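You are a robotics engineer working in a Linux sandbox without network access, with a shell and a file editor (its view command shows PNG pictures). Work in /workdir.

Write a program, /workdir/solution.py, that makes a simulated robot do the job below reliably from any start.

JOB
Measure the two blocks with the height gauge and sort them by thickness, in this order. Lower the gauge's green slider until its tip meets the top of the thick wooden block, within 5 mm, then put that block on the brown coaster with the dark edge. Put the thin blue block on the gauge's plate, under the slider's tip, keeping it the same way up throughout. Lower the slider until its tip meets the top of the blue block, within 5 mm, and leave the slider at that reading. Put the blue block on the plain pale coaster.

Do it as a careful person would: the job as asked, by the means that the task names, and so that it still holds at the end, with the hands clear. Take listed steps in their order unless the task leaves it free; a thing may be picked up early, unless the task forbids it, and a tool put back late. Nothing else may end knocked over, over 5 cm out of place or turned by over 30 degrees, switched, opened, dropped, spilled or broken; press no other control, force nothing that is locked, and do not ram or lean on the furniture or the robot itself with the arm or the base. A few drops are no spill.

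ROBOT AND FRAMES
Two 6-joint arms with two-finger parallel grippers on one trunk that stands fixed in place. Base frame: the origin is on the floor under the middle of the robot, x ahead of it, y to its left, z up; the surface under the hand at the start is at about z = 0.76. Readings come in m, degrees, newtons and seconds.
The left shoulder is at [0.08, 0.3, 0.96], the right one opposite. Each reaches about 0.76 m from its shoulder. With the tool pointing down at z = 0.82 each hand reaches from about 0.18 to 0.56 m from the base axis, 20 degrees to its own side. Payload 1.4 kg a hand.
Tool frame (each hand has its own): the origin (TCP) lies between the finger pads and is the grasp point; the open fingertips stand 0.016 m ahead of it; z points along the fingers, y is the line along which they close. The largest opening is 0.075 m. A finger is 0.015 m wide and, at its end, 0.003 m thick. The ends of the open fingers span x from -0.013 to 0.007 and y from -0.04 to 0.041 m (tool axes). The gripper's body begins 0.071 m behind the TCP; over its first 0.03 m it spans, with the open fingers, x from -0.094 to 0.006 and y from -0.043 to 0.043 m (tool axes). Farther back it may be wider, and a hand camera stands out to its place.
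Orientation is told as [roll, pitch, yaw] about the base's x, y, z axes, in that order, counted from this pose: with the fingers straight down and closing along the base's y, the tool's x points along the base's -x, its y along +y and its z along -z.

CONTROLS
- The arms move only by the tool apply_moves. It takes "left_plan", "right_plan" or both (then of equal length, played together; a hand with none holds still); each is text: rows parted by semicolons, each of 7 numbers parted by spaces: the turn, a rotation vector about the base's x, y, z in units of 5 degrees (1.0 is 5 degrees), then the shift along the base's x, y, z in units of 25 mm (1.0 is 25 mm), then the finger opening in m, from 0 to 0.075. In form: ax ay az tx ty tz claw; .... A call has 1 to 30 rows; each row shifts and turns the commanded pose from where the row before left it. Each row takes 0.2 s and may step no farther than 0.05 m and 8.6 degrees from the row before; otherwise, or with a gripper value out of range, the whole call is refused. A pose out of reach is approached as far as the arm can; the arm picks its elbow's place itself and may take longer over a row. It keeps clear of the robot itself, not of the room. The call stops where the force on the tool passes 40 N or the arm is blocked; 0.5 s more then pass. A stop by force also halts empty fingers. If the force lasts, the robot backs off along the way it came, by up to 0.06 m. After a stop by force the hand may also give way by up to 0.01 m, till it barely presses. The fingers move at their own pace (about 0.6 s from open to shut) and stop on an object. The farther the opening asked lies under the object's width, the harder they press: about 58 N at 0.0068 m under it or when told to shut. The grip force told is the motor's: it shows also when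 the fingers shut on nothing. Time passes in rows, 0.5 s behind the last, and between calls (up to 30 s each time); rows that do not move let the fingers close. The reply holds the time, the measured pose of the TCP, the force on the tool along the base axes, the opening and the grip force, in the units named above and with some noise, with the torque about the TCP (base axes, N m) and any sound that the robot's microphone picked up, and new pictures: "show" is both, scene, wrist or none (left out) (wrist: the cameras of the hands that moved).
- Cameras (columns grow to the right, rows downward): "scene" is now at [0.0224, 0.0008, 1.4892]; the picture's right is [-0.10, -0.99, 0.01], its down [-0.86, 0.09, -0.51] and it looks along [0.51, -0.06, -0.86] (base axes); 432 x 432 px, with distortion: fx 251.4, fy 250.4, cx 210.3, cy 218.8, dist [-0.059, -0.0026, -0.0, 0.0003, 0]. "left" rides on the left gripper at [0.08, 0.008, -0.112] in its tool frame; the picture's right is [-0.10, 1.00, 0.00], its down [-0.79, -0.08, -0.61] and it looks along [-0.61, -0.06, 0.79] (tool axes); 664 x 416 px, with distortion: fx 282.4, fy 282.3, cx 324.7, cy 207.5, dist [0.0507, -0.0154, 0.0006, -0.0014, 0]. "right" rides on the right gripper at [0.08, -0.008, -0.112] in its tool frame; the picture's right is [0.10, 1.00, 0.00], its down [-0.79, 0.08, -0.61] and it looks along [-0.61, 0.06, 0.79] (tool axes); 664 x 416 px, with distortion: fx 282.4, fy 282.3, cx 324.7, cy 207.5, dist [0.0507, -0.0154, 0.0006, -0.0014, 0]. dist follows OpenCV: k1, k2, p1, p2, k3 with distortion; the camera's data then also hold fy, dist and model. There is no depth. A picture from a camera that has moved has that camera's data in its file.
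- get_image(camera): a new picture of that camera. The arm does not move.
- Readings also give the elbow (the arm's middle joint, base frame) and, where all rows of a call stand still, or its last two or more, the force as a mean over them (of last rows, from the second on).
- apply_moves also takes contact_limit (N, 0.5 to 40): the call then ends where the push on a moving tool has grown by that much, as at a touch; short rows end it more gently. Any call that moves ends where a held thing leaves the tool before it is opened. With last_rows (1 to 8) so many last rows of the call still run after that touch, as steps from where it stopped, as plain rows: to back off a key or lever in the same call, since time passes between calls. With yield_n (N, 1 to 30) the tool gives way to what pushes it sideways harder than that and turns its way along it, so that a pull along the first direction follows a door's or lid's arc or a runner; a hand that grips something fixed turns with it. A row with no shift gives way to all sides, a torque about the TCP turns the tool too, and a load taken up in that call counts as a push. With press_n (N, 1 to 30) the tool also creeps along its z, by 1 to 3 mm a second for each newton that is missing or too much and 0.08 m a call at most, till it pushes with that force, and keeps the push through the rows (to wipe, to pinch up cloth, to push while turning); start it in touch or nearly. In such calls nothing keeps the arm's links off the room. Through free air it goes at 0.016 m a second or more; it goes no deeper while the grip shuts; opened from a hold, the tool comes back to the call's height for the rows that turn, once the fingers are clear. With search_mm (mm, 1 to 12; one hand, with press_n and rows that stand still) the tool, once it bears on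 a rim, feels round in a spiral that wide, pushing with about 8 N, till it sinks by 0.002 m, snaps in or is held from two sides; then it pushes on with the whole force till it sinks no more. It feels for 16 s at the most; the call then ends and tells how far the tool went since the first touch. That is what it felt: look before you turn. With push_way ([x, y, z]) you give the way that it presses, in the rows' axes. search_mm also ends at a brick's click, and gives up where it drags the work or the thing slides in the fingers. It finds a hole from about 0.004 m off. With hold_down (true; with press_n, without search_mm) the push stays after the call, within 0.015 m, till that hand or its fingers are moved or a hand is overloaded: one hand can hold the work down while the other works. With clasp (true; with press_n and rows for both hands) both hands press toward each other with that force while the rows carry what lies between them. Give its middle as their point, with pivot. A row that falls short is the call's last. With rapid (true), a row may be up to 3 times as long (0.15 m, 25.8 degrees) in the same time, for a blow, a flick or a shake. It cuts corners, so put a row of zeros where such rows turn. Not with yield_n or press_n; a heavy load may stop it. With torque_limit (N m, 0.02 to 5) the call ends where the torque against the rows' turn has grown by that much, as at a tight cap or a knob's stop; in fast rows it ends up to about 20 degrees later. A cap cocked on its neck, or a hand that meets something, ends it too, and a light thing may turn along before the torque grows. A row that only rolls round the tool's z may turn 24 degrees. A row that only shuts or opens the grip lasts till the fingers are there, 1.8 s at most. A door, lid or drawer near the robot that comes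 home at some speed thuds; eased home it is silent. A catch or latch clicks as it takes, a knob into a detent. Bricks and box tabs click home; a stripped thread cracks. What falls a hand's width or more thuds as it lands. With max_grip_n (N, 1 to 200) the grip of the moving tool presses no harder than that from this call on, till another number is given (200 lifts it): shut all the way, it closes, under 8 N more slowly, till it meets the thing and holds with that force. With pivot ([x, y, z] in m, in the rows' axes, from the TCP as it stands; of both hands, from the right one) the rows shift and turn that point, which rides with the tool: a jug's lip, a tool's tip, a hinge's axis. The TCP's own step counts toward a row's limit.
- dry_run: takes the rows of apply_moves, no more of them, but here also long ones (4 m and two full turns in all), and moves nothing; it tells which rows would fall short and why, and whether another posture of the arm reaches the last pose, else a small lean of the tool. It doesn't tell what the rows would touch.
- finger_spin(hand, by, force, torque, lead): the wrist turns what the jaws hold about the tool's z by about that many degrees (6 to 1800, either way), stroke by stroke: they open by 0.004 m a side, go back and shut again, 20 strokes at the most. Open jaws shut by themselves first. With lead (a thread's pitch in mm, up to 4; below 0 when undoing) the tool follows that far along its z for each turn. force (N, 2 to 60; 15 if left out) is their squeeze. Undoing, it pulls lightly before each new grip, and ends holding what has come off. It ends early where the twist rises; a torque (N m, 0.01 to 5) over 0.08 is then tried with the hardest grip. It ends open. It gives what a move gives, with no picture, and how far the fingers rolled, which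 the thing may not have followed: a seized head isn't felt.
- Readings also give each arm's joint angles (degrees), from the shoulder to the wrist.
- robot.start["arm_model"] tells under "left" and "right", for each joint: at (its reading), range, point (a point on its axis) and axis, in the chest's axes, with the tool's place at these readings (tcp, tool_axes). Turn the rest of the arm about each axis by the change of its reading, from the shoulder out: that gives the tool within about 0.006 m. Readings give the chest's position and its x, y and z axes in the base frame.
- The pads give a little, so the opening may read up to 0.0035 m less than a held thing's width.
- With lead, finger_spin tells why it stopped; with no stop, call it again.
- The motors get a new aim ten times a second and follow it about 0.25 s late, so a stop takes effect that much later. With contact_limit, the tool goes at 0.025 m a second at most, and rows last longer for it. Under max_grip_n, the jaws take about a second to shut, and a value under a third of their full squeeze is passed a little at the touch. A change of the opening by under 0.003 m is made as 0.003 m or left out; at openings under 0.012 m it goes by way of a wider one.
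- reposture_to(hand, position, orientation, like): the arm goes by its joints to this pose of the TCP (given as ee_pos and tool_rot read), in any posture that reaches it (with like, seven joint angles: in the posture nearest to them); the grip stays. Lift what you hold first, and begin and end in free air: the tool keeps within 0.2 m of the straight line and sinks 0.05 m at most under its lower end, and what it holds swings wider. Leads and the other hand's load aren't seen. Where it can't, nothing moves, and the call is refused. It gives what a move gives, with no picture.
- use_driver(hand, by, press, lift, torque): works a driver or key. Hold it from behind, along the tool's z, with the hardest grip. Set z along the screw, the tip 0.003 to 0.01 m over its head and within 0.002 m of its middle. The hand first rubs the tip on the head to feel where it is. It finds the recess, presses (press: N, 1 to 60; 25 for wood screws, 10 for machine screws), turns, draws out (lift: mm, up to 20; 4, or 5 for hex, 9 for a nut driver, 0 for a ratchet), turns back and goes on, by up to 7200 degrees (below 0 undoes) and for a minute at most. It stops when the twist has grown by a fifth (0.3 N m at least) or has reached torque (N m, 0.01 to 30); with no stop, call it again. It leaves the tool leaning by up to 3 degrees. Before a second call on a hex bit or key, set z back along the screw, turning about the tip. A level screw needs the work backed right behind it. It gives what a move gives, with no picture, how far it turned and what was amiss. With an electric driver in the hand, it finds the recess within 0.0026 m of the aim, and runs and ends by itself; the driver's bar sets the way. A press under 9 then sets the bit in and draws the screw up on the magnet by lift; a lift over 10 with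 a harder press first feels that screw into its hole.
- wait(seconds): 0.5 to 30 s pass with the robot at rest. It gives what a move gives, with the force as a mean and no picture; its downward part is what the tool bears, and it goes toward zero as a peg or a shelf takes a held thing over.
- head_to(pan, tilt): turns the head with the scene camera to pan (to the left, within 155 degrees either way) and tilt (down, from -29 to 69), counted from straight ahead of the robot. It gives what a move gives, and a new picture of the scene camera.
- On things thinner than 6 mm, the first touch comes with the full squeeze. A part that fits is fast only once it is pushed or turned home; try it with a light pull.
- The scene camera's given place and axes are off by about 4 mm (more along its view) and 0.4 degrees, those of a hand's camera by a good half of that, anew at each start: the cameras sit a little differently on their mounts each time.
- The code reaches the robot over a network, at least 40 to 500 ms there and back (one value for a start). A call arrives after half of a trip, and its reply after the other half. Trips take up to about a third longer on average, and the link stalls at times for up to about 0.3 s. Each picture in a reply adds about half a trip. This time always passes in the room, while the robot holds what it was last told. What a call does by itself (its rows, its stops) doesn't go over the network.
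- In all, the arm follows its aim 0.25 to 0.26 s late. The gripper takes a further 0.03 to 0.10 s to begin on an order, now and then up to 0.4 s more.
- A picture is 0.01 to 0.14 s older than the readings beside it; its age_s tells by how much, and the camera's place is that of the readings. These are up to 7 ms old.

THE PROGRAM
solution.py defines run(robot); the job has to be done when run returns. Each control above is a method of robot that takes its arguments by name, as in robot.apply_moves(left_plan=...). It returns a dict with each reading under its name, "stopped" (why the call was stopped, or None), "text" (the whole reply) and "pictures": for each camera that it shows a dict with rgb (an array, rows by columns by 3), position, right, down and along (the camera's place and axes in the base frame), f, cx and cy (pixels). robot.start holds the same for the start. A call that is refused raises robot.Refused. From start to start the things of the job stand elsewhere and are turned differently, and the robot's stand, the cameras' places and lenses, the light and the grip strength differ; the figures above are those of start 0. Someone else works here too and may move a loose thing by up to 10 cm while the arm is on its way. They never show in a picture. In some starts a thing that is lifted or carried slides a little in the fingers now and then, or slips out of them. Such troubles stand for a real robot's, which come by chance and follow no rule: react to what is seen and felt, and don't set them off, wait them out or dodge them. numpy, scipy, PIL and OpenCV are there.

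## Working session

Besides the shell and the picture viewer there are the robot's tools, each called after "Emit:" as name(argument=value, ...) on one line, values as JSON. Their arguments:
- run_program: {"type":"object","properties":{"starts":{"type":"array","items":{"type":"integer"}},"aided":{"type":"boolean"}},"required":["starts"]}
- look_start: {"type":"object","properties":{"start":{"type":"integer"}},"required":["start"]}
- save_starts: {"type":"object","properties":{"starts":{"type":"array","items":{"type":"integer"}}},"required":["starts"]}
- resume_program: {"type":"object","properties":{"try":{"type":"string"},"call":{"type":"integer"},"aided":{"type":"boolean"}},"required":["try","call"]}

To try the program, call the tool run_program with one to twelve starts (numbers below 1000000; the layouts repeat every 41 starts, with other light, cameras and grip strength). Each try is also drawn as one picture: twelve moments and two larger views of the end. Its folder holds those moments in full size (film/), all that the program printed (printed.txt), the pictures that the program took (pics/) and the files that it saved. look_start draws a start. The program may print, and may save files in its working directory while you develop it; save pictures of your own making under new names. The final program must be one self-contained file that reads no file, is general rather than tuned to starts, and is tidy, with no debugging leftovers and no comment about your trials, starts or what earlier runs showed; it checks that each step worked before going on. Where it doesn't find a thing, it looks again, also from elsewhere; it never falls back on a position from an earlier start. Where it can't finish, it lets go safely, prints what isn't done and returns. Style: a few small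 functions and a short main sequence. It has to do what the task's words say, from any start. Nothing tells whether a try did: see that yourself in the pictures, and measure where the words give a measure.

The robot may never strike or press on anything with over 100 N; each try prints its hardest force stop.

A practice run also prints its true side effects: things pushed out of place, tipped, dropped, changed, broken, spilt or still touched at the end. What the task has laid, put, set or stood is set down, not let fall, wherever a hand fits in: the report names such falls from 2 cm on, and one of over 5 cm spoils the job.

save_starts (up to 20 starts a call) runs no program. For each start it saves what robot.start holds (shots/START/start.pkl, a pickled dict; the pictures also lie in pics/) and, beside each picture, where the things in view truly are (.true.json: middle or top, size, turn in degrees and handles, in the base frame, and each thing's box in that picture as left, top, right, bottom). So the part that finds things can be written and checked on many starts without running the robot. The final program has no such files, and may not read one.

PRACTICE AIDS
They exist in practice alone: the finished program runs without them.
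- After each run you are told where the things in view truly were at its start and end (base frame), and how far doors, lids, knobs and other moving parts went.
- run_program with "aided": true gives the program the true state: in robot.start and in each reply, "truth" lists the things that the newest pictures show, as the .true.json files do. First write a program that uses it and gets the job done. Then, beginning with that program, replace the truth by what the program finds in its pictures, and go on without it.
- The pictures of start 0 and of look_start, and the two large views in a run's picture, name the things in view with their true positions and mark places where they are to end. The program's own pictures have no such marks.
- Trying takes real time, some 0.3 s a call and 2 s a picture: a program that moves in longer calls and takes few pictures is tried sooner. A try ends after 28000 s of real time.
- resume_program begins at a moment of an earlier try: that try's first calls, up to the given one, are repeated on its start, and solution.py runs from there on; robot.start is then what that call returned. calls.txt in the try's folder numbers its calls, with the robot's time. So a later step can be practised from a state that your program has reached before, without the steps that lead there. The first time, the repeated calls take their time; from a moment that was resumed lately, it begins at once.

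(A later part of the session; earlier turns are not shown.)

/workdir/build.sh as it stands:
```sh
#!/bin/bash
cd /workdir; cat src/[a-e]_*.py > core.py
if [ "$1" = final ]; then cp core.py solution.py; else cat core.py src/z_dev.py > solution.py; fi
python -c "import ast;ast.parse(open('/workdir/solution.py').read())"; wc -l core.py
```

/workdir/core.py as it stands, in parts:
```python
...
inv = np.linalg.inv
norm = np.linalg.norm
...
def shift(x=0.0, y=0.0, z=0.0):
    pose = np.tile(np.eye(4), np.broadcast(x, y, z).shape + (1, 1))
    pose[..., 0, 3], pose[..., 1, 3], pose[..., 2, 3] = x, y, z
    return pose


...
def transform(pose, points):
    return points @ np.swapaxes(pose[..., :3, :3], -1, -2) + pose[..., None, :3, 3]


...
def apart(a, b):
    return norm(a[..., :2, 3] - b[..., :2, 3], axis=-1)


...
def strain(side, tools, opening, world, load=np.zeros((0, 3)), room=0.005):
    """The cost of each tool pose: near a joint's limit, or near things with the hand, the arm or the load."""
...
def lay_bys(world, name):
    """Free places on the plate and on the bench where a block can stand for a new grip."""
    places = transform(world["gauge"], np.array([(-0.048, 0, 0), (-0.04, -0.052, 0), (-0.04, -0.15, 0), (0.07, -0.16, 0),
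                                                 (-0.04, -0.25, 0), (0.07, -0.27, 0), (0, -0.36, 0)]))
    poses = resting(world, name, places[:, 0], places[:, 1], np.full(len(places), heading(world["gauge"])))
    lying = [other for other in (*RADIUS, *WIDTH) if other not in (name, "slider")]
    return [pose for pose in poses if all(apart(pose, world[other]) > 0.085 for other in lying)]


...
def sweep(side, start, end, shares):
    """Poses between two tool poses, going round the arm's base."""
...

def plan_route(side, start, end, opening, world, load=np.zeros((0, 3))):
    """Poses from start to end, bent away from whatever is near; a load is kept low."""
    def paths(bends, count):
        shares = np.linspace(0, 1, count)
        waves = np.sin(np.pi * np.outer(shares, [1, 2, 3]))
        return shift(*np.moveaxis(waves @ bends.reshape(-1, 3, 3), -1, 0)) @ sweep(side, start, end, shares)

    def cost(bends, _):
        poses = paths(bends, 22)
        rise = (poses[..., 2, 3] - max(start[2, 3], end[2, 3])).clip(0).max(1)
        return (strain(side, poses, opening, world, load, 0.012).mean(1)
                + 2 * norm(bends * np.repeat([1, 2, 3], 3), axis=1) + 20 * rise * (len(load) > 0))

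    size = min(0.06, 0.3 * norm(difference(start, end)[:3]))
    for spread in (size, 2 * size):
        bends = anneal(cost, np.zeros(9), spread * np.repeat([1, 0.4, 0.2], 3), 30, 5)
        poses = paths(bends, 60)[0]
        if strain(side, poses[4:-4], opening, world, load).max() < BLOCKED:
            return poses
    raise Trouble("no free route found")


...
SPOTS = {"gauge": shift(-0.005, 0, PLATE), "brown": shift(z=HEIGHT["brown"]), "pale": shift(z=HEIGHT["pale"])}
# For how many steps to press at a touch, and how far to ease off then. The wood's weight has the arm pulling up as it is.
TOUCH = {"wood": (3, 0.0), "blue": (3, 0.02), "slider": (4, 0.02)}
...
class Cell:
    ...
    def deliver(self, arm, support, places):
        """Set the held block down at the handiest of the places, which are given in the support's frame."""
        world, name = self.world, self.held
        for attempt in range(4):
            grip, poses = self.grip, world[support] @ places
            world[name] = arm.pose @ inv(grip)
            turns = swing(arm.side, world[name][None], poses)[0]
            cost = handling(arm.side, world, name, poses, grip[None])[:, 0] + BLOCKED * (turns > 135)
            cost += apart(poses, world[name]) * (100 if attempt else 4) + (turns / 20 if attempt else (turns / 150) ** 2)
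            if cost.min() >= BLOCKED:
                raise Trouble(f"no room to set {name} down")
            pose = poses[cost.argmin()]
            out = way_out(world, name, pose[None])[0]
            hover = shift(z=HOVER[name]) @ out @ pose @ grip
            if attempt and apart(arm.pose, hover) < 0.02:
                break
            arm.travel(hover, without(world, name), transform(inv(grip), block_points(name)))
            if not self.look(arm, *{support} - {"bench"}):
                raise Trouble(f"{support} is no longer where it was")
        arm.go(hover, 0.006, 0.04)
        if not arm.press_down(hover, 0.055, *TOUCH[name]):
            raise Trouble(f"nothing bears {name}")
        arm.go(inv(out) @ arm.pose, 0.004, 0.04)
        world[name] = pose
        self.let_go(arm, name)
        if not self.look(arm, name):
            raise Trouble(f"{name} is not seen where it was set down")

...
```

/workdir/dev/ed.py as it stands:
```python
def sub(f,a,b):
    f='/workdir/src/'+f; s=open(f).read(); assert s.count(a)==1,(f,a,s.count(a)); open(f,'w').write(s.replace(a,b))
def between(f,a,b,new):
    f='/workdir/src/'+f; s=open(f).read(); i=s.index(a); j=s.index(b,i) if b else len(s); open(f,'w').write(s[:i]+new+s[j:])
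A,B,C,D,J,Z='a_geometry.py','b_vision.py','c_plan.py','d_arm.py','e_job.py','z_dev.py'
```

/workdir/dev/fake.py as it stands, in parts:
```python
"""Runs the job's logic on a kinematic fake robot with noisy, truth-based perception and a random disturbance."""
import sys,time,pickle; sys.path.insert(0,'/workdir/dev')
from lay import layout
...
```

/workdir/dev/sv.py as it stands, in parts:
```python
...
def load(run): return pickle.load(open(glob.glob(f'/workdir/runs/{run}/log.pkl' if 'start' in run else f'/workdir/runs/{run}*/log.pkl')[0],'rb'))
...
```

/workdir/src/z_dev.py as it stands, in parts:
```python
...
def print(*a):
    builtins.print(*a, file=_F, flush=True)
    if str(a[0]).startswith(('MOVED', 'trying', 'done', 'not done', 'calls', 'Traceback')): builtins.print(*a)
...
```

```bash
cd /workdir; python - <<'E'
import sys; sys.path.insert(0,'/workdir/dev')
from ed import *
between(C,'def plan_route(','    size = min(0.06','''def peril(world, tools, load):
    """The cost of each path for what a slip would do: rising above its ends, or nearing the bench's front edge."""
    ahead, _, height = np.moveaxis((inv(world["gauge"]) @ tools @ [*load.mean(0), 1])[..., :3], -1, 0)
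    return 20 * (height.max(1) - height[:, [0, -1]].max(1)) + 25 * (-0.06 - ahead.min(1)).clip(0)


def plan_route(side, start, end, opening, world, load=np.zeros((0, 3))):
    """Poses from start to end, bent away from whatever is near."""
    def paths(bends, count):
        shares = np.linspace(0, 1, count)
        waves = np.sin(np.pi * np.outer(shares, [1, 2, 3]))
        return shift(*np.moveaxis(waves @ bends.reshape(-1, 3, 3), -1, 0)) @ sweep(side, start, end, shares)

    def cost(bends, _):
        poses = paths(bends, 22)
        return (strain(side, poses, opening, world, load, 0.012).mean(1)
                + 2 * norm(bends * np.repeat([1, 2, 3], 3), axis=1) + (peril(world, poses, load) if len(load) else 0))

''')
sub(C,'''    places = transform(world["gauge"], np.array([(-0.048, 0, 0), (-0.04, -0.052, 0), (-0.04, -0.15, 0), (0.07, -0.16, 0),
                                                 (-0.04, -0.25, 0), (0.07, -0.27, 0), (0, -0.36, 0)]))
''','''    spots = [(-0.048, 0), (-0.04, -0.052), (-0.04, -0.15), (0.07, -0.16), (-0.04, -0.25), (0.07, -0.27), (0, -0.36)]
    places = transform(world["gauge"], np.c_[spots, np.zeros(len(spots))])
''')
sub(J,"# For how many steps to press at a touch, and how far to ease off then. The wood's weight has the arm pulling up as it is.",
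"# For how many steps to press at a touch, and how far to ease off then; with the wood, the arm pulls up as it is.")
sub(J,'''            cost += apart(poses, world[name]) * (100 if attempt else 4) + (turns / 20 if attempt else (turns / 150) ** 2)
''','''            shifts = apart(poses, world[name])
            cost += 100 * shifts + turns / 20 if attempt else 4 * shifts + (turns / 150) ** 2
''')
E
./build.sh; (python dev/fake.py none 9 17 18 34 0 1 2 3 4 5 > /tmp/e1.txt &) ; python dev/fake.py none 8 14 20 35 6 7 22 30 36 38; sleep 10; cat /tmp/e1.txt
```

```text
1050 core.py
ok   8:94036 picks 6 gap 7 wood0@126 25s | done | wood x-62@37 z61 blue x-61@62 z88
ok   14:94290 picks 5 gap -2 bench0@51 16s | done | wood x-53@37 z61 blue x-62@64 z53
ok   20:94451 picks 5 gap -1 bench0@49 17s | done | wood x-55@36 z60 blue x-67@61 z52
ok   35:94620 picks 6 gap 3 bench0@48 20s | done | wood x-55@37 z60 blue x-59@108 z54
ok   6:94825 picks 5 gap 7 gauge0@108 17s | done | wood x-57@35 z62 blue x-58@111 z56
ok   7:94993 picks 5 gap 5 slider3@34 20s | done | wood x-57@34 z62 blue x-74@62 z51
ok   22:95193 picks 6 gap 5 slider3@30 21s | done | wood x-55@31 z62 blue x-48@103 z52
ok   30:95399 picks 5 gap 2 gauge1@85 21s | done | wood x-57@34 z58 blue x-59@113 z58
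ok   36:95610 picks 5 gap 2 slider3@105 21s | done | wood x-61@35 z59 blue x-66@106 z51
ok   38:95822 picks 5 gap 6 gauge1@85 24s | done | wood x-57@35 z60 blue x-55@106 z50
ok   9:94036 picks 5 gap -1 bench0@49 19s | done | wood x-59@36 z61 blue x-60@63 z59
ok   17:94230 picks 5 gap -6 gauge0@91 14s | done | wood x-52@35 z61 blue x-61@59 z51
ok   18:94368 picks 5 gap -5 gauge0@96 15s | done | wood x-57@37 z59 blue x-59@64 z68
ok   34:94516 picks 5 gap -4 gauge0@92 14s | done | wood x-59@33 z61 blue x-58@60 z52
ok   0:94659 picks 5 gap 6 slider2@58 17s | done | wood x-55@32 z67 blue x-55@105 z52
ok   1:94827 picks 5 gap 3 slider3@33 19s | done | wood x-54@35 z59 blue x-68@62 z52
ok   2:95014 picks 5 gap 7 slider3@33 21s | done | wood x-56@35 z65 blue x-65@61 z53
ok   3:95225 picks 5 gap 6 slider1@19 25s | done | wood x-59@35 z62 blue x-70@61 z51
ok   4:95473 picks 5 gap 3 robot0@117 19s | done | wood x-57@34 z62 blue x-58@106 z52
ok   5:95658 picks 5 gap 5 slider3@34 18s | done | wood x-57@35 z62 blue x-55@60 z68
```

Emit:
run_program(starts=[99,100,116,96,102,117,83,85,89,104], aided=true)

```text
start 99: the program ran to its end; ended at 424 s after 174 calls; force stops 0; side effects: none; picture: runs/022_start99/film.png
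truly, at the start (base frame, m): gauge slider middle [0.721, -0.021, 0.926], slid to 0.0015 (shut 0.0, open 0.109); wood block middle [0.665, 0.042, 0.842], turned -135.0 degrees; coaster middle [0.558, -0.227, 0.765], turned -18.0 degrees; printed mounting block middle [0.525, -0.018, 0.768], turned -38.0 degrees; gauge plate top [0.668, 0.039, 0.795], turned -135.0 degrees; birch coaster blank middle [0.382, -0.264, 0.764], turned 104.0 degrees; dubbing pick middle [0.469, -0.442, 0.764], turned -140.0 degrees; whip finisher middle [0.58, -0.343, 0.764], turned -131.0 degrees; fly reel middle [0.423, -0.536, 0.783], turned -135.0 degrees; cork pad middle [0.608, -0.438, 0.766], turned -135.0 degrees; bead head hook middle [0.67, -0.224, 0.762], turned 135.0 degrees; gauge clear button middle [0.579, 0.058, 0.778], slid to -0.0 (shut 0.0, open 0.003); blue block hole neck middle [0.525, -0.018, 0.771], slid to -0.0 (shut 0.0, open 0.005); wax applicator middle [0.141, -0.481, 0.78], turned -135.0 degrees; ultraviolet torch middle [0.718, -0.336, 0.773], turned -60.0 degrees; line wax tin middle [0.212, -0.566, 0.77], turned -135.0 degrees
truly, at the end (base frame, m): gauge slider middle [0.724, -0.022, 0.834], slid to 0.0929 (shut 0.0, open 0.109); wood block middle [0.56, -0.223, 0.817], turned -134.0 degrees; coaster middle [0.558, -0.227, 0.765], turned -18.0 degrees; printed mounting block middle [0.386, -0.266, 0.776], turned -65.0 degrees; gauge plate top [0.671, 0.037, 0.795], turned -134.0 degrees; birch coaster blank middle [0.382, -0.265, 0.764], turned 104.0 degrees; wax applicator middle [0.141, -0.481, 0.78], turned -135.0 degrees; line wax tin middle [0.212, -0.566, 0.77], turned -135.0 degrees; fly reel middle [0.331, -0.628, 0.783], turned -135.0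 degrees; fly reel middle [0.423, -0.536, 0.783], turned -135.0 degrees; line winder zero button middle [0.414, -0.668, 0.792], slid to -0.0 (shut 0.0, open 0.003); line winder crank middle [0.459, -0.685, 0.854], turned to 0.0 degrees (shut 0.0, open 360.0); dubbing pick middle [0.469, -0.442, 0.764], turned -140.0 degrees; line winder cradle middle [0.566, -0.594, 0.794], turned to 0.0 degrees (shut 0.0, open 360.0); line winder supply spool middle [0.573, -0.672, 0.854], turned to 0.0 degrees (shut 0.0, open 360.0)
truly, parts that move: gauge slider slides from 0 (shut) to 109 (open) mm: 1.5 at the start, 1.5 to 94.1 on the way, 92.9 at the end; gauge clear button slides from 0 (shut) to 3 (open) mm: -0 at the start, -0 to -0 on the way, -0 at the end; blue block hole neck slides from 0 (shut) to 5 (open) mm: -0 at the start, -0 to -0 on the way, 0 at the end; line winder cradle turns from 0 (shut) to 360 (open) degrees: 0 at the start, 0 to 0 on the way, 0 at the end; line winder crank turns from 0 (shut) to 360 (open) degrees: 0 at the start, 0 to 0 on the way, 0 at the end; line winder supply spool turns from 0 (shut) to 360 (open) degrees: 0 at the start, 0 to 0 on the way, 0 at the end; rotary vise crank turns from 0 (shut) to 360 (open) degrees: 0 at the start, 0 to 0 on the way, 0 at the end; rotary vise cam lever turns from 0 (shut) to 70 (open) degrees: 70 at the start, 70 to 70 on the way, 70 at the end
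done
calls 174 sim time 423.8 cpu 112

start 100: the program ran to its end; ended at 428 s after 174 calls; force stops 0; side effects: none; picture: runs/022_start100/film.png
truly, at the start (base frame, m): gauge slider middle [0.721, -0.021, 0.926], slid to 0.0015 (shut 0.0, open 0.109); wood block middle [0.665, 0.042, 0.842], turned -135.0 degrees; coaster middle [0.542, -0.253, 0.765], turned -96.0 degrees; printed mounting block middle [0.537, -0.027, 0.768], turned 125.0 degrees; gauge plate top [0.668, 0.039, 0.795], turned -135.0 degrees; birch coaster blank middle [0.457, -0.128, 0.764], turned 101.0 degrees; dubbing pick middle [0.469, -0.442, 0.764], turned -140.0 degrees; whip finisher middle [0.58, -0.343, 0.764], turned -131.0 degrees; fly reel middle [0.423, -0.536, 0.783], turned -135.0 degrees; cork pad middle [0.608, -0.438, 0.766], turned -135.0 degrees; bead head hook middle [0.67, -0.224, 0.762], turned 135.0 degrees; gauge clear button middle [0.579, 0.058, 0.778], slid to -0.0 (shut 0.0, open 0.003); blue block hole neck middle [0.537, -0.027, 0.771], slid to -0.0 (shut 0.0, open 0.005); ultraviolet torch middle [0.718, -0.336, 0.773], turned -60.0 degrees; line wax tin middle [0.212, -0.566, 0.77], turned -135.0 degrees; bead head hook middle [0.712, -0.182, 0.762], turned 135.0 degrees
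truly, at the end (base frame, m): gauge slider middle [0.724, -0.023, 0.834], slid to 0.0927 (shut 0.0, open 0.109); wood block middle [0.55, -0.253, 0.817], turned -148.0 degrees; coaster middle [0.542, -0.253, 0.765], turned -95.0 degrees; printed mounting block middle [0.458, -0.13, 0.776], turned 120.0 degrees; gauge plate top [0.671, 0.037, 0.795], turned -134.0 degrees; birch coaster blank middle [0.458, -0.128, 0.764], turned 102.0 degrees; wax applicator middle [0.141, -0.481, 0.78], turned -135.0 degrees; line wax tin middle [0.212, -0.566, 0.77], turned -135.0 degrees; fly reel middle [0.331, -0.628, 0.783], turned -135.0 degrees; fly reel middle [0.423, -0.536, 0.783], turned -135.0 degrees; line winder zero button middle [0.414, -0.668, 0.792], slid to -0.0 (shut 0.0, open 0.003); line winder crank middle [0.459, -0.685, 0.854], turned to 0.0 degrees (shut 0.0, open 360.0); dubbing pick middle [0.469, -0.442, 0.764], turned -140.0 degrees; line winder cradle middle [0.566, -0.594, 0.794], turned to 0.0 degrees (shut 0.0, open 360.0); line winder supply spool middle [0.573, -0.672, 0.854], turned to 0.0 degrees (shut 0.0, open 360.0)
truly, parts that move: gauge slider slides from 0 (shut) to 109 (open) mm: 1.5 at the start, 1.5 to 94.1 on the way, 92.7 at the end; gauge clear button slides from 0 (shut) to 3 (open) mm: -0 at the start, -0 to -0 on the way, -0 at the end; blue block hole neck slides from 0 (shut) to 5 (open) mm: -0 at the start, -0 to -0 on the way, 0 at the end; line winder cradle turns from 0 (shut) to 360 (open) degrees: 0 at the start, 0 to 0 on the way, 0 at the end; line winder crank turns from 0 (shut) to 360 (open) degrees: 0 at the start, 0 to 0 on the way, 0 at the end; line winder supply spool turns from 0 (shut) to 360 (open) degrees: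 0 at the start, 0 to 0 on the way, 0 at the end; rotary vise crank turns from 0 (shut) to 360 (open) degrees: 0 at the start, 0 to 0 on the way, 0 at the end; rotary vise cam lever turns from 0 (shut) to 70 (open) degrees: 70 at the start, 70 to 70 on the way, 70 at the end
done
calls 174 sim time 427.5 cpu 109

start 116: the program ran to its end; ended at 446 s after 170 calls; force stops 0; side effects: none; picture: runs/022_start116/film.png
truly, at the start (base frame, m): gauge slider middle [0.721, -0.021, 0.926], slid to 0.0015 (shut 0.0, open 0.109); wood block middle [0.665, 0.042, 0.842], turned -135.0 degrees; coaster middle [0.563, -0.212, 0.765], turned 52.0 degrees; printed mounting block middle [0.505, -0.13, 0.768], turned 86.0 degrees; gauge plate top [0.668, 0.039, 0.795], turned -135.0 degrees; birch coaster blank middle [0.375, -0.247, 0.764], turned 59.0 degrees; dubbing pick middle [0.469, -0.442, 0.764], turned -140.0 degrees; whip finisher middle [0.58, -0.343, 0.764], turned -131.0 degrees; blue block hole neck middle [0.505, -0.13, 0.771], slid to -0.0 (shut 0.0, open 0.005); fly reel middle [0.423, -0.536, 0.783], turned -135.0 degrees; cork pad middle [0.608, -0.438, 0.766], turned -135.0 degrees; bead head hook middle [0.67, -0.224, 0.762], turned 135.0 degrees; gauge clear button middle [0.579, 0.058, 0.778], slid to -0.0 (shut 0.0, open 0.003); wax applicator middle [0.141, -0.481, 0.78], turned -135.0 degrees; ultraviolet torch middle [0.718, -0.336, 0.773], turned -60.0 degrees; line wax tin middle [0.212, -0.566, 0.77], turned -135.0 degrees
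truly, at the end (base frame, m): gauge slider middle [0.725, -0.023, 0.834], slid to 0.0929 (shut 0.0, open 0.109); wood block middle [0.569, -0.212, 0.817], turned -134.0 degrees; coaster middle [0.563, -0.212, 0.765], turned 52.0 degrees; printed mounting block middle [0.377, -0.25, 0.776], turned 28.0 degrees; gauge plate top [0.671, 0.036, 0.795], turned -134.0 degrees; birch coaster blank middle [0.375, -0.247, 0.764], turned 59.0 degrees; wax applicator middle [0.141, -0.481, 0.78], turned -135.0 degrees; line wax tin middle [0.212, -0.566, 0.77], turned -135.0 degrees; fly reel middle [0.331, -0.628, 0.783], turned -135.0 degrees; fly reel middle [0.423, -0.536, 0.783], turned -135.0 degrees; line winder zero button middle [0.414, -0.668, 0.792], slid to -0.0 (shut 0.0, open 0.003); line winder crank middle [0.459, -0.685, 0.854], turned to 0.0 degrees (shut 0.0, open 360.0); dubbing pick middle [0.469, -0.442, 0.764], turned -140.0 degrees; line winder cradle middle [0.566, -0.594, 0.794], turned to 0.0 degrees (shut 0.0, open 360.0); line winder supply spool middle [0.573, -0.672, 0.854], turned to 0.0 degrees (shut 0.0, open 360.0)
truly, parts that move: gauge slider slides from 0 (shut) to 109 (open) mm: 1.5 at the start, 1.5 to 94.1 on the way, 92.9 at the end; blue block hole neck slides from 0 (shut) to 5 (open) mm: -0 at the start, -0 to -0 on the way, 0 at the end; gauge clear button slides from 0 (shut) to 3 (open) mm: -0 at the start, -0 to -0 on the way, -0 at the end; line winder cradle turns from 0 (shut) to 360 (open) degrees: 0 at the start, 0 to 0 on the way, 0 at the end; line winder crank turns from 0 (shut) to 360 (open) degrees: 0 at the start, 0 to 0 on the way, 0 at the end; line winder supply spool turns from 0 (shut) to 360 (open) degrees: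 0 at the start, 0 to 0 on the way, 0 at the end; rotary vise crank turns from 0 (shut) to 360 (open) degrees: 0 at the start, 0 to 0 on the way, 0 at the end; rotary vise cam lever turns from 0 (shut) to 70 (open) degrees: 70 at the start, 70 to 70 on the way, 70 at the end
done
calls 170 sim time 445.4 cpu 115

start 96: the program ran to its end; ended at 474 s after 208 calls; force stops 0; side effects: none; picture: runs/022_start96/film.png
truly, at the start (base frame, m): gauge slider middle [0.624, 0.195, 0.926], slid to 0.0015 (shut 0.0, open 0.109); wood block middle [0.54, 0.2, 0.842], turned -90.0 degrees; coaster middle [0.651, -0.083, 0.765], turned 81.0 degrees; printed mounting block middle [0.494, 0.009, 0.768], turned -168.0 degrees; gauge plate top [0.545, 0.2, 0.795], turned -90.0 degrees; birch coaster blank middle [0.504, -0.194, 0.764], turned -41.0 degrees; gauge clear button middle [0.468, 0.15, 0.778], slid to -0.0 (shut 0.0, open 0.003); height gauge middle [0.58, 0.2, 0.89], turned -90.0 degrees; wax applicator middle [0.54, -0.54, 0.78], turned -90.0 degrees; blue block hole neck middle [0.494, 0.009, 0.771], slid to -0.0 (shut 0.0, open 0.005); dubbing pick middle [0.744, -0.28, 0.764], turned -95.0 degrees; line wax tin middle [0.65, -0.55, 0.77], turned -90.0 degrees; bobbin holder middle [0.765, 0.311, 0.767], turned -80.0 degrees; bead head hook middle [0.732, 0.135, 0.762], turned -180.0 degrees; fly reel middle [0.778, -0.38, 0.783], turned -90.0 degrees; whip finisher middle [0.752, -0.133, 0.764], turned -86.0 degrees
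truly, at the end (base frame, m): gauge slider middle [0.625, 0.195, 0.834], slid to 0.093 (shut 0.0, open 0.109); wood block middle [0.66, -0.083, 0.817], turned -171.0 degrees; coaster middle [0.651, -0.083, 0.765], turned 81.0 degrees; printed mounting block middle [0.505, -0.197, 0.776], turned 134.0 degrees; gauge plate top [0.545, 0.2, 0.795], turned -90.0 degrees; birch coaster blank middle [0.504, -0.194, 0.764], turned -41.0 degrees; wax applicator middle [0.54, -0.54, 0.78], turned -90.0 degrees
truly, parts that move: gauge slider slides from 0 (shut) to 109 (open) mm: 1.5 at the start, 1.5 to 94.1 on the way, 93 at the end; gauge clear button slides from 0 (shut) to 3 (open) mm: -0 at the start, -0 to -0 on the way, -0 at the end; blue block hole neck slides from 0 (shut) to 5 (open) mm: -0 at the start, -0 to -0 on the way, 0 at the end; rotary vise crank turns from 0 (shut) to 360 (open) degrees: 0 at the start, 0 to 0 on the way, 0 at the end; rotary vise cam lever turns from 0 (shut) to 70 (open) degrees: 70 at the start, 70 to 70 on the way, 70 at the end; ultraviolet torch switch turns from -18 (shut) to 18 (open) degrees: -18 at the start, -18 to -18 on the way, -18 at the end
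done
calls 208 sim time 474.0 cpu 130

start 102: the program ran to its end; ended at 418 s after 173 calls; force stops 0; side effects: none; picture: runs/022_start102/film.png
truly, at the start (base frame, m): gauge slider middle [0.574, 0.245, 0.926], slid to 0.0015 (shut 0.0, open 0.109); wood block middle [0.49, 0.25, 0.842], turned -90.0 degrees; coaster middle [0.603, -0.022, 0.765], turned -80.0 degrees; printed mounting block middle [0.429, 0.111, 0.768], turned -140.0 degrees; gauge plate top [0.495, 0.25, 0.795], turned -90.0 degrees; birch coaster blank middle [0.545, -0.156, 0.764], turned 90.0 degrees; gauge clear button middle [0.418, 0.2, 0.778], slid to -0.0 (shut 0.0, open 0.003); height gauge middle [0.53, 0.25, 0.89], turned -90.0 degrees; blue block hole neck middle [0.429, 0.111, 0.771], slid to 0.0 (shut 0.0, open 0.005); wax applicator middle [0.49, -0.49, 0.78], turned -90.0 degrees; line wax tin middle [0.6, -0.5, 0.77], turned -90.0 degrees; bead head hook middle [0.682, 0.185, 0.762], turned -180.0 degrees; dubbing pick middle [0.694, -0.23, 0.764], turned -95.0 degrees; fly reel middle [0.728, -0.33, 0.783], turned -90.0 degrees; bead head hook middle [0.682, 0.125, 0.762], turned -180.0 degrees; fly reel middle [0.728, -0.46, 0.783], turned -90.0 degrees
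truly, at the end (base frame, m): gauge slider middle [0.575, 0.245, 0.834], slid to 0.0934 (shut 0.0, open 0.109); wood block middle [0.602, -0.016, 0.817], turned -149.0 degrees; coaster middle [0.603, -0.022, 0.765], turned -80.0 degrees; printed mounting block middle [0.55, -0.161, 0.776], turned 150.0 degrees; gauge plate top [0.495, 0.25, 0.795], turned -90.0 degrees; birch coaster blank middle [0.545, -0.156, 0.764], turned 90.0 degrees; wax applicator middle [0.49, -0.49, 0.78], turned -90.0 degrees; gauge clear button middle [0.419, 0.2, 0.778], slid to -0.0 (shut 0.0, open 0.003)
truly, parts that move: gauge slider slides from 0 (shut) to 109 (open) mm: 1.5 at the start, 1.5 to 94.2 on the way, 93.4 at the end; gauge clear button slides from 0 (shut) to 3 (open) mm: -0 at the start, -0 to -0 on the way, -0 at the end; blue block hole neck slides from 0 (shut) to 5 (open) mm: 0 at the start, 0 to 0 on the way, 0 at the end; rotary vise crank turns from 0 (shut) to 360 (open) degrees: 0 at the start, 0 to 0 on the way, 0 at the end; rotary vise cam lever turns from 0 (shut) to 70 (open) degrees: 70 at the start, 70 to 70 on the way, 70 at the end; ultraviolet torch switch turns from -18 (shut) to 18 (open) degrees: -18 at the start, -18 to -18 on the way, -18 at the end
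done
calls 173 sim time 418.2 cpu 111

start 117: the program ran to its end; ended at 422 s after 175 calls; force stops 0; side effects: none; picture: runs/022_start117/film.png
truly, at the start (base frame, m): gauge slider middle [0.624, 0.195, 0.926], slid to 0.0015 (shut 0.0, open 0.109); wood block middle [0.54, 0.2, 0.842], turned -90.0 degrees; coaster middle [0.626, -0.003, 0.765], turned 109.0 degrees; printed mounting block middle [0.501, 0.009, 0.768], turned 68.0 degrees; gauge plate top [0.545, 0.2, 0.795], turned -90.0 degrees; birch coaster blank middle [0.576, -0.209, 0.764], turned -46.0 degrees; gauge clear button middle [0.468, 0.15, 0.778], slid to -0.0 (shut 0.0, open 0.003); height gauge middle [0.58, 0.2, 0.89], turned -90.0 degrees; wax applicator middle [0.54, -0.54, 0.78], turned -90.0 degrees; blue block hole neck middle [0.501, 0.009, 0.771], slid to -0.0 (shut 0.0, open 0.005); dubbing pick middle [0.744, -0.28, 0.764], turned -95.0 degrees; line wax tin middle [0.65, -0.55, 0.77], turned -90.0 degrees; bobbin holder middle [0.765, 0.311, 0.767], turned -80.0 degrees; bead head hook middle [0.732, 0.135, 0.762], turned -180.0 degrees; fly reel middle [0.778, -0.38, 0.783], turned -90.0 degrees; whip finisher middle [0.752, -0.133, 0.764], turned -86.0 degrees
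truly, at the end (base frame, m): gauge slider middle [0.625, 0.195, 0.834], slid to 0.0927 (shut 0.0, open 0.109); wood block middle [0.627, -0.002, 0.817], turned -133.0 degrees; coaster middle [0.626, -0.003, 0.765], turned 109.0 degrees; printed mounting block middle [0.578, -0.211, 0.776], turned 2.0 degrees; gauge plate top [0.545, 0.2, 0.795], turned -90.0 degrees; birch coaster blank middle [0.576, -0.209, 0.764], turned -46.0 degrees; wax applicator middle [0.54, -0.54, 0.78], turned -90.0 degrees
truly, parts that move: gauge slider slides from 0 (shut) to 109 (open) mm: 1.5 at the start, 1.5 to 94.1 on the way, 92.7 at the end; gauge clear button slides from 0 (shut) to 3 (open) mm: -0 at the start, -0 to -0 on the way, -0 at the end; blue block hole neck slides from 0 (shut) to 5 (open) mm: -0 at the start, -0 to -0 on the way, 0 at the end; rotary vise crank turns from 0 (shut) to 360 (open) degrees: 0 at the start, 0 to 0 on the way, 0 at the end; ultraviolet torch switch turns from -18 (shut) to 18 (open) degrees: -18 at the start, -18 to -18 on the way, -18 at the end; rotary vise cam lever turns from 0 (shut) to 70 (open) degrees: 70 at the start, 70 to 70 on the way, 70 at the end
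MOVED blue by 62 mm at call 75
trying again: blue is no longer where it was
done
calls 175 sim time 422.1 cpu 124

start 83: the program ran to its end; ended at 420 s after 170 calls; force stops 0; side effects: none; picture: runs/022_start83/film.png
truly, at the start (base frame, m): gauge slider middle [0.65, -0.021, 0.926], slid to 0.0015 (shut 0.0, open 0.109); wood block middle [0.594, 0.042, 0.842], turned -135.0 degrees; coaster middle [0.53, -0.163, 0.765], turned -135.0 degrees; printed mounting block middle [0.443, -0.021, 0.768], turned -155.0 degrees; gauge plate top [0.598, 0.039, 0.795], turned -135.0 degrees; birch coaster blank middle [0.369, -0.147, 0.764], turned -168.0 degrees; whip finisher middle [0.509, -0.343, 0.764], turned -131.0 degrees; dubbing pick middle [0.399, -0.442, 0.764], turned -140.0 degrees; resin head fly middle [0.525, -0.428, 0.775], turned -135.0 degrees; cork pad middle [0.537, -0.438, 0.766], turned -135.0 degrees; resin head fly middle [0.544, -0.448, 0.775], turned -135.0 degrees; bead head hook middle [0.599, -0.224, 0.762], turned 135.0 degrees; fly reel middle [0.352, -0.536, 0.783], turned -135.0 degrees; ultraviolet torch switch middle [0.645, -0.337, 0.792], turned to -18.0 degrees (shut -18.0, open 18.0); ultraviolet torch middle [0.647, -0.336, 0.773], turned -60.0 degrees; gauge clear button middle [0.508, 0.058, 0.778], slid to -0.0 (shut 0.0, open 0.003)
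truly, at the end (base frame, m): gauge slider middle [0.653, -0.022, 0.834], slid to 0.0932 (shut 0.0, open 0.109); wood block middle [0.534, -0.157, 0.817], turned -151.0 degrees; coaster middle [0.531, -0.162, 0.765], turned -135.0 degrees; printed mounting block middle [0.37, -0.15, 0.776], turned -149.0 degrees; gauge plate top [0.6, 0.037, 0.795], turned -134.0 degrees; birch coaster blank middle [0.369, -0.147, 0.764], turned -168.0 degrees; line wax tin middle [0.141, -0.566, 0.77], turned -135.0 degrees; fly reel middle [0.26, -0.628, 0.783], turned -135.0 degrees; fly reel middle [0.352, -0.536, 0.783], turned -135.0 degrees; line winder crank middle [0.388, -0.685, 0.854], turned to 0.0 degrees (shut 0.0, open 360.0); line winder zero button middle [0.343, -0.668, 0.792], slid to -0.0 (shut 0.0, open 0.003); dubbing pick middle [0.399, -0.442, 0.764], turned -140.0 degrees; line winder supply spool middle [0.502, -0.672, 0.854], turned to 0.0 degrees (shut 0.0, open 360.0); line winder cradle middle [0.495, -0.594, 0.794], turned to 0.0 degrees (shut 0.0, open 360.0); resin head fly middle [0.525, -0.428, 0.775], turned -135.0 degrees; resin head fly middle [0.544, -0.448, 0.775], turned -135.0 degrees
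truly, parts that move: gauge slider slides from 0 (shut) to 109 (open) mm: 1.5 at the start, 1.5 to 94.1 on the way, 93.2 at the end; ultraviolet torch switch turns from -18 (shut) to 18 (open) degrees: -18 at the start, -18 to -18 on the way, -18 at the end; gauge clear button slides from 0 (shut) to 3 (open) mm: -0 at the start, -0 to -0 on the way, -0 at the end; line winder cradle turns from 0 (shut) to 360 (open) degrees: 0 at the start, 0 to 0 on the way, 0 at the end; line winder crank turns from 0 (shut) to 360 (open) degrees: 0 at the start, 0 to 0 on the way, 0 at the end; line winder supply spool turns from 0 (shut) to 360 (open) degrees: 0 at the start, 0 to 0 on the way, 0 at the end; blue block hole neck slides from 0 (shut) to 5 (open) mm: -0 at the start, -0 to -0 on the way, 0 at the end; rotary vise crank turns from 0 (shut) to 360 (open) degrees: 0 at the start, 0 to 0 on the way, 0 at the end
done
calls 170 sim time 420.1 cpu 116

start 85: the program ran to its end; ended at 392 s after 166 calls; force stops 0; side effects: none; picture: runs/022_start85/film.png
truly, at the start (base frame, m): gauge slider middle [0.65, -0.021, 0.926], slid to 0.0015 (shut 0.0, open 0.109); wood block middle [0.594, 0.042, 0.842], turned -135.0 degrees; coaster middle [0.523, -0.128, 0.765], turned -59.0 degrees; printed mounting block middle [0.427, -0.035, 0.768], turned -142.0 degrees; gauge plate top [0.598, 0.039, 0.795], turned -135.0 degrees; birch coaster blank middle [0.339, -0.165, 0.764], turned -71.0 degrees; whip finisher middle [0.509, -0.343, 0.764], turned -131.0 degrees; dubbing pick middle [0.399, -0.442, 0.764], turned -140.0 degrees; resin head fly middle [0.525, -0.428, 0.775], turned -135.0 degrees; cork pad middle [0.537, -0.438, 0.766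], turned -135.0 degrees; resin head fly middle [0.544, -0.448, 0.775], turned -135.0 degrees; bead head hook middle [0.599, -0.224, 0.762], turned 135.0 degrees; ultraviolet torch switch middle [0.645, -0.337, 0.792], turned to -18.0 degrees (shut -18.0, open 18.0); fly reel middle [0.352, -0.536, 0.783], turned -135.0 degrees; ultraviolet torch middle [0.647, -0.336, 0.773], turned -60.0 degrees; blue block hole neck middle [0.427, -0.035, 0.771], slid to -0.0 (shut 0.0, open 0.005)
truly, at the end (base frame, m): gauge slider middle [0.65, -0.021, 0.834], slid to 0.093 (shut 0.0, open 0.109); wood block middle [0.529, -0.126, 0.817], turned -151.0 degrees; coaster middle [0.523, -0.128, 0.765], turned -59.0 degrees; printed mounting block middle [0.34, -0.166, 0.776], turned -166.0 degrees; gauge plate top [0.598, 0.039, 0.795], turned -135.0 degrees; birch coaster blank middle [0.339, -0.165, 0.764], turned -71.0 degrees; line wax tin middle [0.141, -0.566, 0.77], turned -135.0 degrees; fly reel middle [0.26, -0.628, 0.783], turned -135.0 degrees; fly reel middle [0.352, -0.536, 0.783], turned -135.0 degrees; line winder crank middle [0.388, -0.685, 0.854], turned to 0.0 degrees (shut 0.0, open 360.0); line winder zero button middle [0.343, -0.668, 0.792], slid to -0.0 (shut 0.0, open 0.003); dubbing pick middle [0.399, -0.442, 0.764], turned -140.0 degrees; line winder cradle middle [0.495, -0.594, 0.794], turned to 0.0 degrees (shut 0.0, open 360.0); line winder supply spool middle [0.502, -0.672, 0.854], turned to 0.0 degrees (shut 0.0, open 360.0); resin head fly middle [0.525, -0.428, 0.775], turned -135.0 degrees; resin head fly middle [0.544, -0.448, 0.775], turned -135.0 degrees
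truly, parts that move: gauge slider slides from 0 (shut) to 109 (open) mm: 1.5 at the start, 1.4 to 94.2 on the way, 93 at the end; ultraviolet torch switch turns from -18 (shut) to 18 (open) degrees: -18 at the start, -18 to -18 on the way, -18 at the end; blue block hole neck slides from 0 (shut) to 5 (open) mm: -0 at the start, -0 to -0 on the way, 0 at the end; line winder cradle turns from 0 (shut) to 360 (open) degrees: 0 at the start, 0 to 0 on the way, 0 at the end; line winder crank turns from 0 (shut) to 360 (open) degrees: 0 at the start, 0 to 0 on the way, 0 at the end; line winder supply spool turns from 0 (shut) to 360 (open) degrees: 0 at the start, 0 to 0 on the way, 0 at the end; gauge clear button slides from 0 (shut) to 3 (open) mm: -0 at the start, -0 to -0 on the way, -0 at the end; rotary vise crank turns from 0 (shut) to 360 (open) degrees: 0 at the start, 0 to 0 on the way, 0 at the end
done
calls 166 sim time 391.6 cpu 116

start 89: the program ran to its end; ended at 397 s after 167 calls; force stops 0; side effects: none; picture: runs/022_start89/film.png
truly, at the start (base frame, m): gauge slider middle [0.579, -0.021, 0.926], slid to 0.0015 (shut 0.0, open 0.109); wood block middle [0.523, 0.042, 0.842], turned -135.0 degrees; coaster middle [0.428, -0.213, 0.765], turned 141.0 degrees; printed mounting block middle [0.375, -0.012, 0.768], turned 36.0 degrees; gauge plate top [0.527, 0.039, 0.795], turned -135.0 degrees; birch coaster blank middle [0.22, -0.199, 0.764], turned -18.0 degrees; whip finisher middle [0.438, -0.343, 0.764], turned -131.0 degrees; resin head fly middle [0.454, -0.428, 0.775], turned -135.0 degrees; dubbing pick middle [0.328, -0.442, 0.764], turned -140.0 degrees; bead head hook middle [0.528, -0.224, 0.762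], turned 135.0 degrees; cork pad middle [0.467, -0.438, 0.766], turned -135.0 degrees; resin head fly middle [0.474, -0.448, 0.775], turned -135.0 degrees; ultraviolet torch switch middle [0.575, -0.337, 0.792], turned to -18.0 degrees (shut -18.0, open 18.0); ultraviolet torch middle [0.576, -0.336, 0.773], turned -60.0 degrees; gauge clear button middle [0.437, 0.058, 0.778], slid to -0.0 (shut 0.0, open 0.003); hook hone middle [0.58, -0.509, 0.768], turned -55.0 degrees
truly, at the end (base frame, m): gauge slider middle [0.58, -0.022, 0.834], slid to 0.093 (shut 0.0, open 0.109); wood block middle [0.433, -0.214, 0.817], turned -136.0 degrees; coaster middle [0.429, -0.212, 0.765], turned 141.0 degrees; printed mounting block middle [0.222, -0.202, 0.776], turned -46.0 degrees; gauge plate top [0.528, 0.038, 0.795], turned -135.0 degrees; birch coaster blank middle [0.22, -0.199, 0.764], turned -18.0 degrees; fly reel middle [0.281, -0.536, 0.783], turned -135.0 degrees; line winder crank middle [0.317, -0.685, 0.854], turned to 0.0 degrees (shut 0.0, open 360.0); fly reel middle [0.19, -0.628, 0.783], turned -135.0 degrees; line winder zero button middle [0.272, -0.668, 0.792], slid to -0.0 (shut 0.0, open 0.003); dubbing pick middle [0.328, -0.442, 0.764], turned -140.0 degrees; line winder supply spool middle [0.431, -0.672, 0.854], turned to 0.0 degrees (shut 0.0, open 360.0); line winder cradle middle [0.424, -0.594, 0.794], turned to 0.0 degrees (shut 0.0, open 360.0); resin head fly middle [0.454, -0.428, 0.775], turned -135.0 degrees; resin head fly middle [0.474, -0.448, 0.775], turned -135.0 degrees; cork pad middle [0.467, -0.438, 0.766], turned -135.0 degrees
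truly, parts that move: gauge slider slides from 0 (shut) to 109 (open) mm: 1.5 at the start, 1.5 to 94.2 on the way, 93 at the end; ultraviolet torch switch turns from -18 (shut) to 18 (open) degrees: -18 at the start, -18 to -18 on the way, -18 at the end; gauge clear button slides from 0 (shut) to 3 (open) mm: -0 at the start, -0 to -0 on the way, -0 at the end; line winder cradle turns from 0 (shut) to 360 (open) degrees: 0 at the start, 0 to 0 on the way, 0 at the end; line winder crank turns from 0 (shut) to 360 (open) degrees: 0 at the start, 0 to 0 on the way, 0 at the end; line winder supply spool turns from 0 (shut) to 360 (open) degrees: 0 at the start, 0 to 0 on the way, 0 at the end; rotary vise crank turns from 0 (shut) to 360 (open) degrees: 0 at the start, 0 to 0 on the way, 0 at the end; rotary vise cam lever turns from 0 (shut) to 70 (open) degrees: 70 at the start, 70 to 70 on the way, 70 at the end
done
calls 167 sim time 396.9 cpu 119

start 104: the program ran to its end; ended at 404 s after 174 calls; force stops 0; side effects: none; picture: runs/022_start104/film.png
truly, at the start (base frame, m): gauge slider middle [0.615, 0.014, 0.926], slid to 0.0015 (shut 0.0, open 0.109); wood block middle [0.559, 0.078, 0.842], turned -135.0 degrees; coaster middle [0.42, -0.229, 0.765], turned 11.0 degrees; printed mounting block middle [0.425, -0.04, 0.768], turned 130.0 degrees; birch coaster blank middle [0.316, -0.111, 0.764], turned 176.0 degrees; dubbing pick middle [0.363, -0.406, 0.764], turned -140.0 degrees; fly reel middle [0.317, -0.501, 0.783], turned -135.0 degrees; whip finisher middle [0.474, -0.308, 0.764], turned -131.0 degrees; resin head fly middle [0.489, -0.393, 0.775], turned -135.0 degrees; cork pad middle [0.502, -0.403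, 0.766], turned -135.0 degrees; resin head fly middle [0.509, -0.412, 0.775], turned -135.0 degrees; fly reel middle [0.225, -0.593, 0.783], turned -135.0 degrees; gauge clear button middle [0.473, 0.093, 0.778], slid to -0.0 (shut 0.0, open 0.003); line winder cradle middle [0.459, -0.559, 0.794], turned to 0.0 degrees (shut 0.0, open 360.0); bead head hook middle [0.564, -0.189, 0.762], turned 135.0 degrees; line winder crank middle [0.352, -0.65, 0.854], turned to 0.0 degrees (shut 0.0, open 360.0)
truly, at the end (base frame, m): gauge slider middle [0.615, 0.014, 0.834], slid to 0.0933 (shut 0.0, open 0.109); wood block middle [0.428, -0.227, 0.817], turned -135.0 degrees; coaster middle [0.421, -0.229, 0.765], turned 11.0 degrees; printed mounting block middle [0.318, -0.113, 0.776], turned 107.0 degrees; gauge plate top [0.562, 0.074, 0.795], turned -135.0 degrees; birch coaster blank middle [0.316, -0.111, 0.764], turned 177.0 degrees; fly reel middle [0.225, -0.593, 0.783], turned -135.0 degrees; fly reel middle [0.317, -0.501, 0.783], turned -135.0 degrees; line winder crank middle [0.352, -0.65, 0.854], turned to 0.0 degrees (shut 0.0, open 360.0); line wax tin middle [0.106, -0.53, 0.77], turned -135.0 degrees; line winder zero button middle [0.307, -0.633, 0.792], slid to -0.0 (shut 0.0, open 0.003); dubbing pick middle [0.363, -0.406, 0.764], turned -140.0 degrees; line winder supply spool middle [0.467, -0.636, 0.854], turned to 0.0 degrees (shut 0.0, open 360.0); line winder cradle middle [0.459, -0.559, 0.794], turned to 0.0 degrees (shut 0.0, open 360.0); resin head fly middle [0.489, -0.393, 0.775], turned -135.0 degrees; resin head fly middle [0.509, -0.412, 0.775], turned -135.0 degrees
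truly, parts that move: gauge slider slides from 0 (shut) to 109 (open) mm: 1.5 at the start, 1.5 to 94.2 on the way, 93.3 at the end; gauge clear button slides from 0 (shut) to 3 (open) mm: -0 at the start, -0 to -0 on the way, -0 at the end; line winder cradle turns from 0 (shut) to 360 (open) degrees: 0 at the start, 0 to 0 on the way, 0 at the end; line winder crank turns from 0 (shut) to 360 (open) degrees: 0 at the start, 0 to 0 on the way, 0 at the end; ultraviolet torch switch turns from -18 (shut) to 18 (open) degrees: -18 at the start, -18 to -18 on the way, -18 at the end; line winder supply spool turns from 0 (shut) to 360 (open) degrees: 0 at the start, 0 to 0 on the way, 0 at the end; rotary vise cam lever turns from 0 (shut) to 70 (open) degrees: 70 at the start, 70 to 70 on the way, 70 at the end; rotary vise crank turns from 0 (shut) to 360 (open) degrees: 0 at the start, 0 to 0 on the way, 0 at the end
done
calls 174 sim time 403.5 cpu 121
```

```bash
cd /workdir; cat > dev/gmove.py <<'E'
import glob,pickle,numpy as np,sys,re
for d in sorted(glob.glob('/workdir/runs/'+sys.argv[1])):
    L=pickle.load(open(d+'/log.pkl','rb'))['log']; p=None; o=[]
    for i,(k,kw,r) in enumerate(L):
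        for x in r.get('truth') or []:
            if x['name']=='gauge slider':
                q=np.array(x['centre'][:2])
                if p is not None and np.linalg.norm(q-p)>.0012: o.append((i+1,((q-p)*1000).round().tolist())); p=q
                if p is None: p=q
    F=max(np.linalg.norm(r[s+'_contact_force']) for k,kw,r in L for s in('left','right') if s+'_contact_force' in r)
    print(d[14:],o,'maxF %.0f'%F)
E
python dev/gmove.py '022*'; grep -n "plan slide\|took slider\|pressed\|slid " runs/022_start99/detail.txt | cut -c1-150
```

```text
022_start100 [(119, [2.0, -1.0]), (123, [1.0, -1.0])] maxF 27
022_start102 [] maxF 17
022_start104 [] maxF 17
022_start116 [(117, [2.0, 0.0]), (118, [1.0, -1.0]), (122, [1.0, -1.0])] maxF 24
022_start117 [] maxF 13
022_start83 [(120, [2.0, -1.0])] maxF 29
022_start85 [] maxF 16
022_start89 [(119, [1.0, -1.0])] maxF 25
022_start96 [] maxF 14
022_start99 [(118, [2.0, -1.0])] maxF 27
5:  plan slide right [ 0.1  1.  -0.2] [ 95.  -51.7  25.5]
18:  [14] took slider right width 19.4 off [-0.3  1.1 -1.1] [0.1 0.8 0.4]
21:    [21] pressed True at [691.8 -69.3 916.3]
25:  [26] slid ga(660 33 760 -44) wo(655 34 795 44) bl(520 -24 760 -41) br(550 -233 760 -45) pa(377 -271 760 -45) rd 96.9
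68:    [61] pressed True at [ 533.9 -250.5  828. ]
110:    [95] pressed True at [645.1  51.  816.8]
120:  plan slide left [ 1.   0.  -0.3] [ 95.  -44.   25.5]
134:  [114] took slider left width 18.6 off [ 0.8 -0.2 -0.9] [0.3 0.2 0.3]
136:    [123] pressed True at [703.1 -68.  837.8]
140:  [130] slid ga(661 33 760 -44) wo(552 -229 770 46) bl(664 34 795 -46) br(551 -233 760 -44) pa(376 -271 760 -45) rd 18.2
181:    [161] pressed True at [ 365.4 -262.7  788.9]
193:  plan slide left [ 0.9  0.  -0.4] [30.  0. 25.]
```

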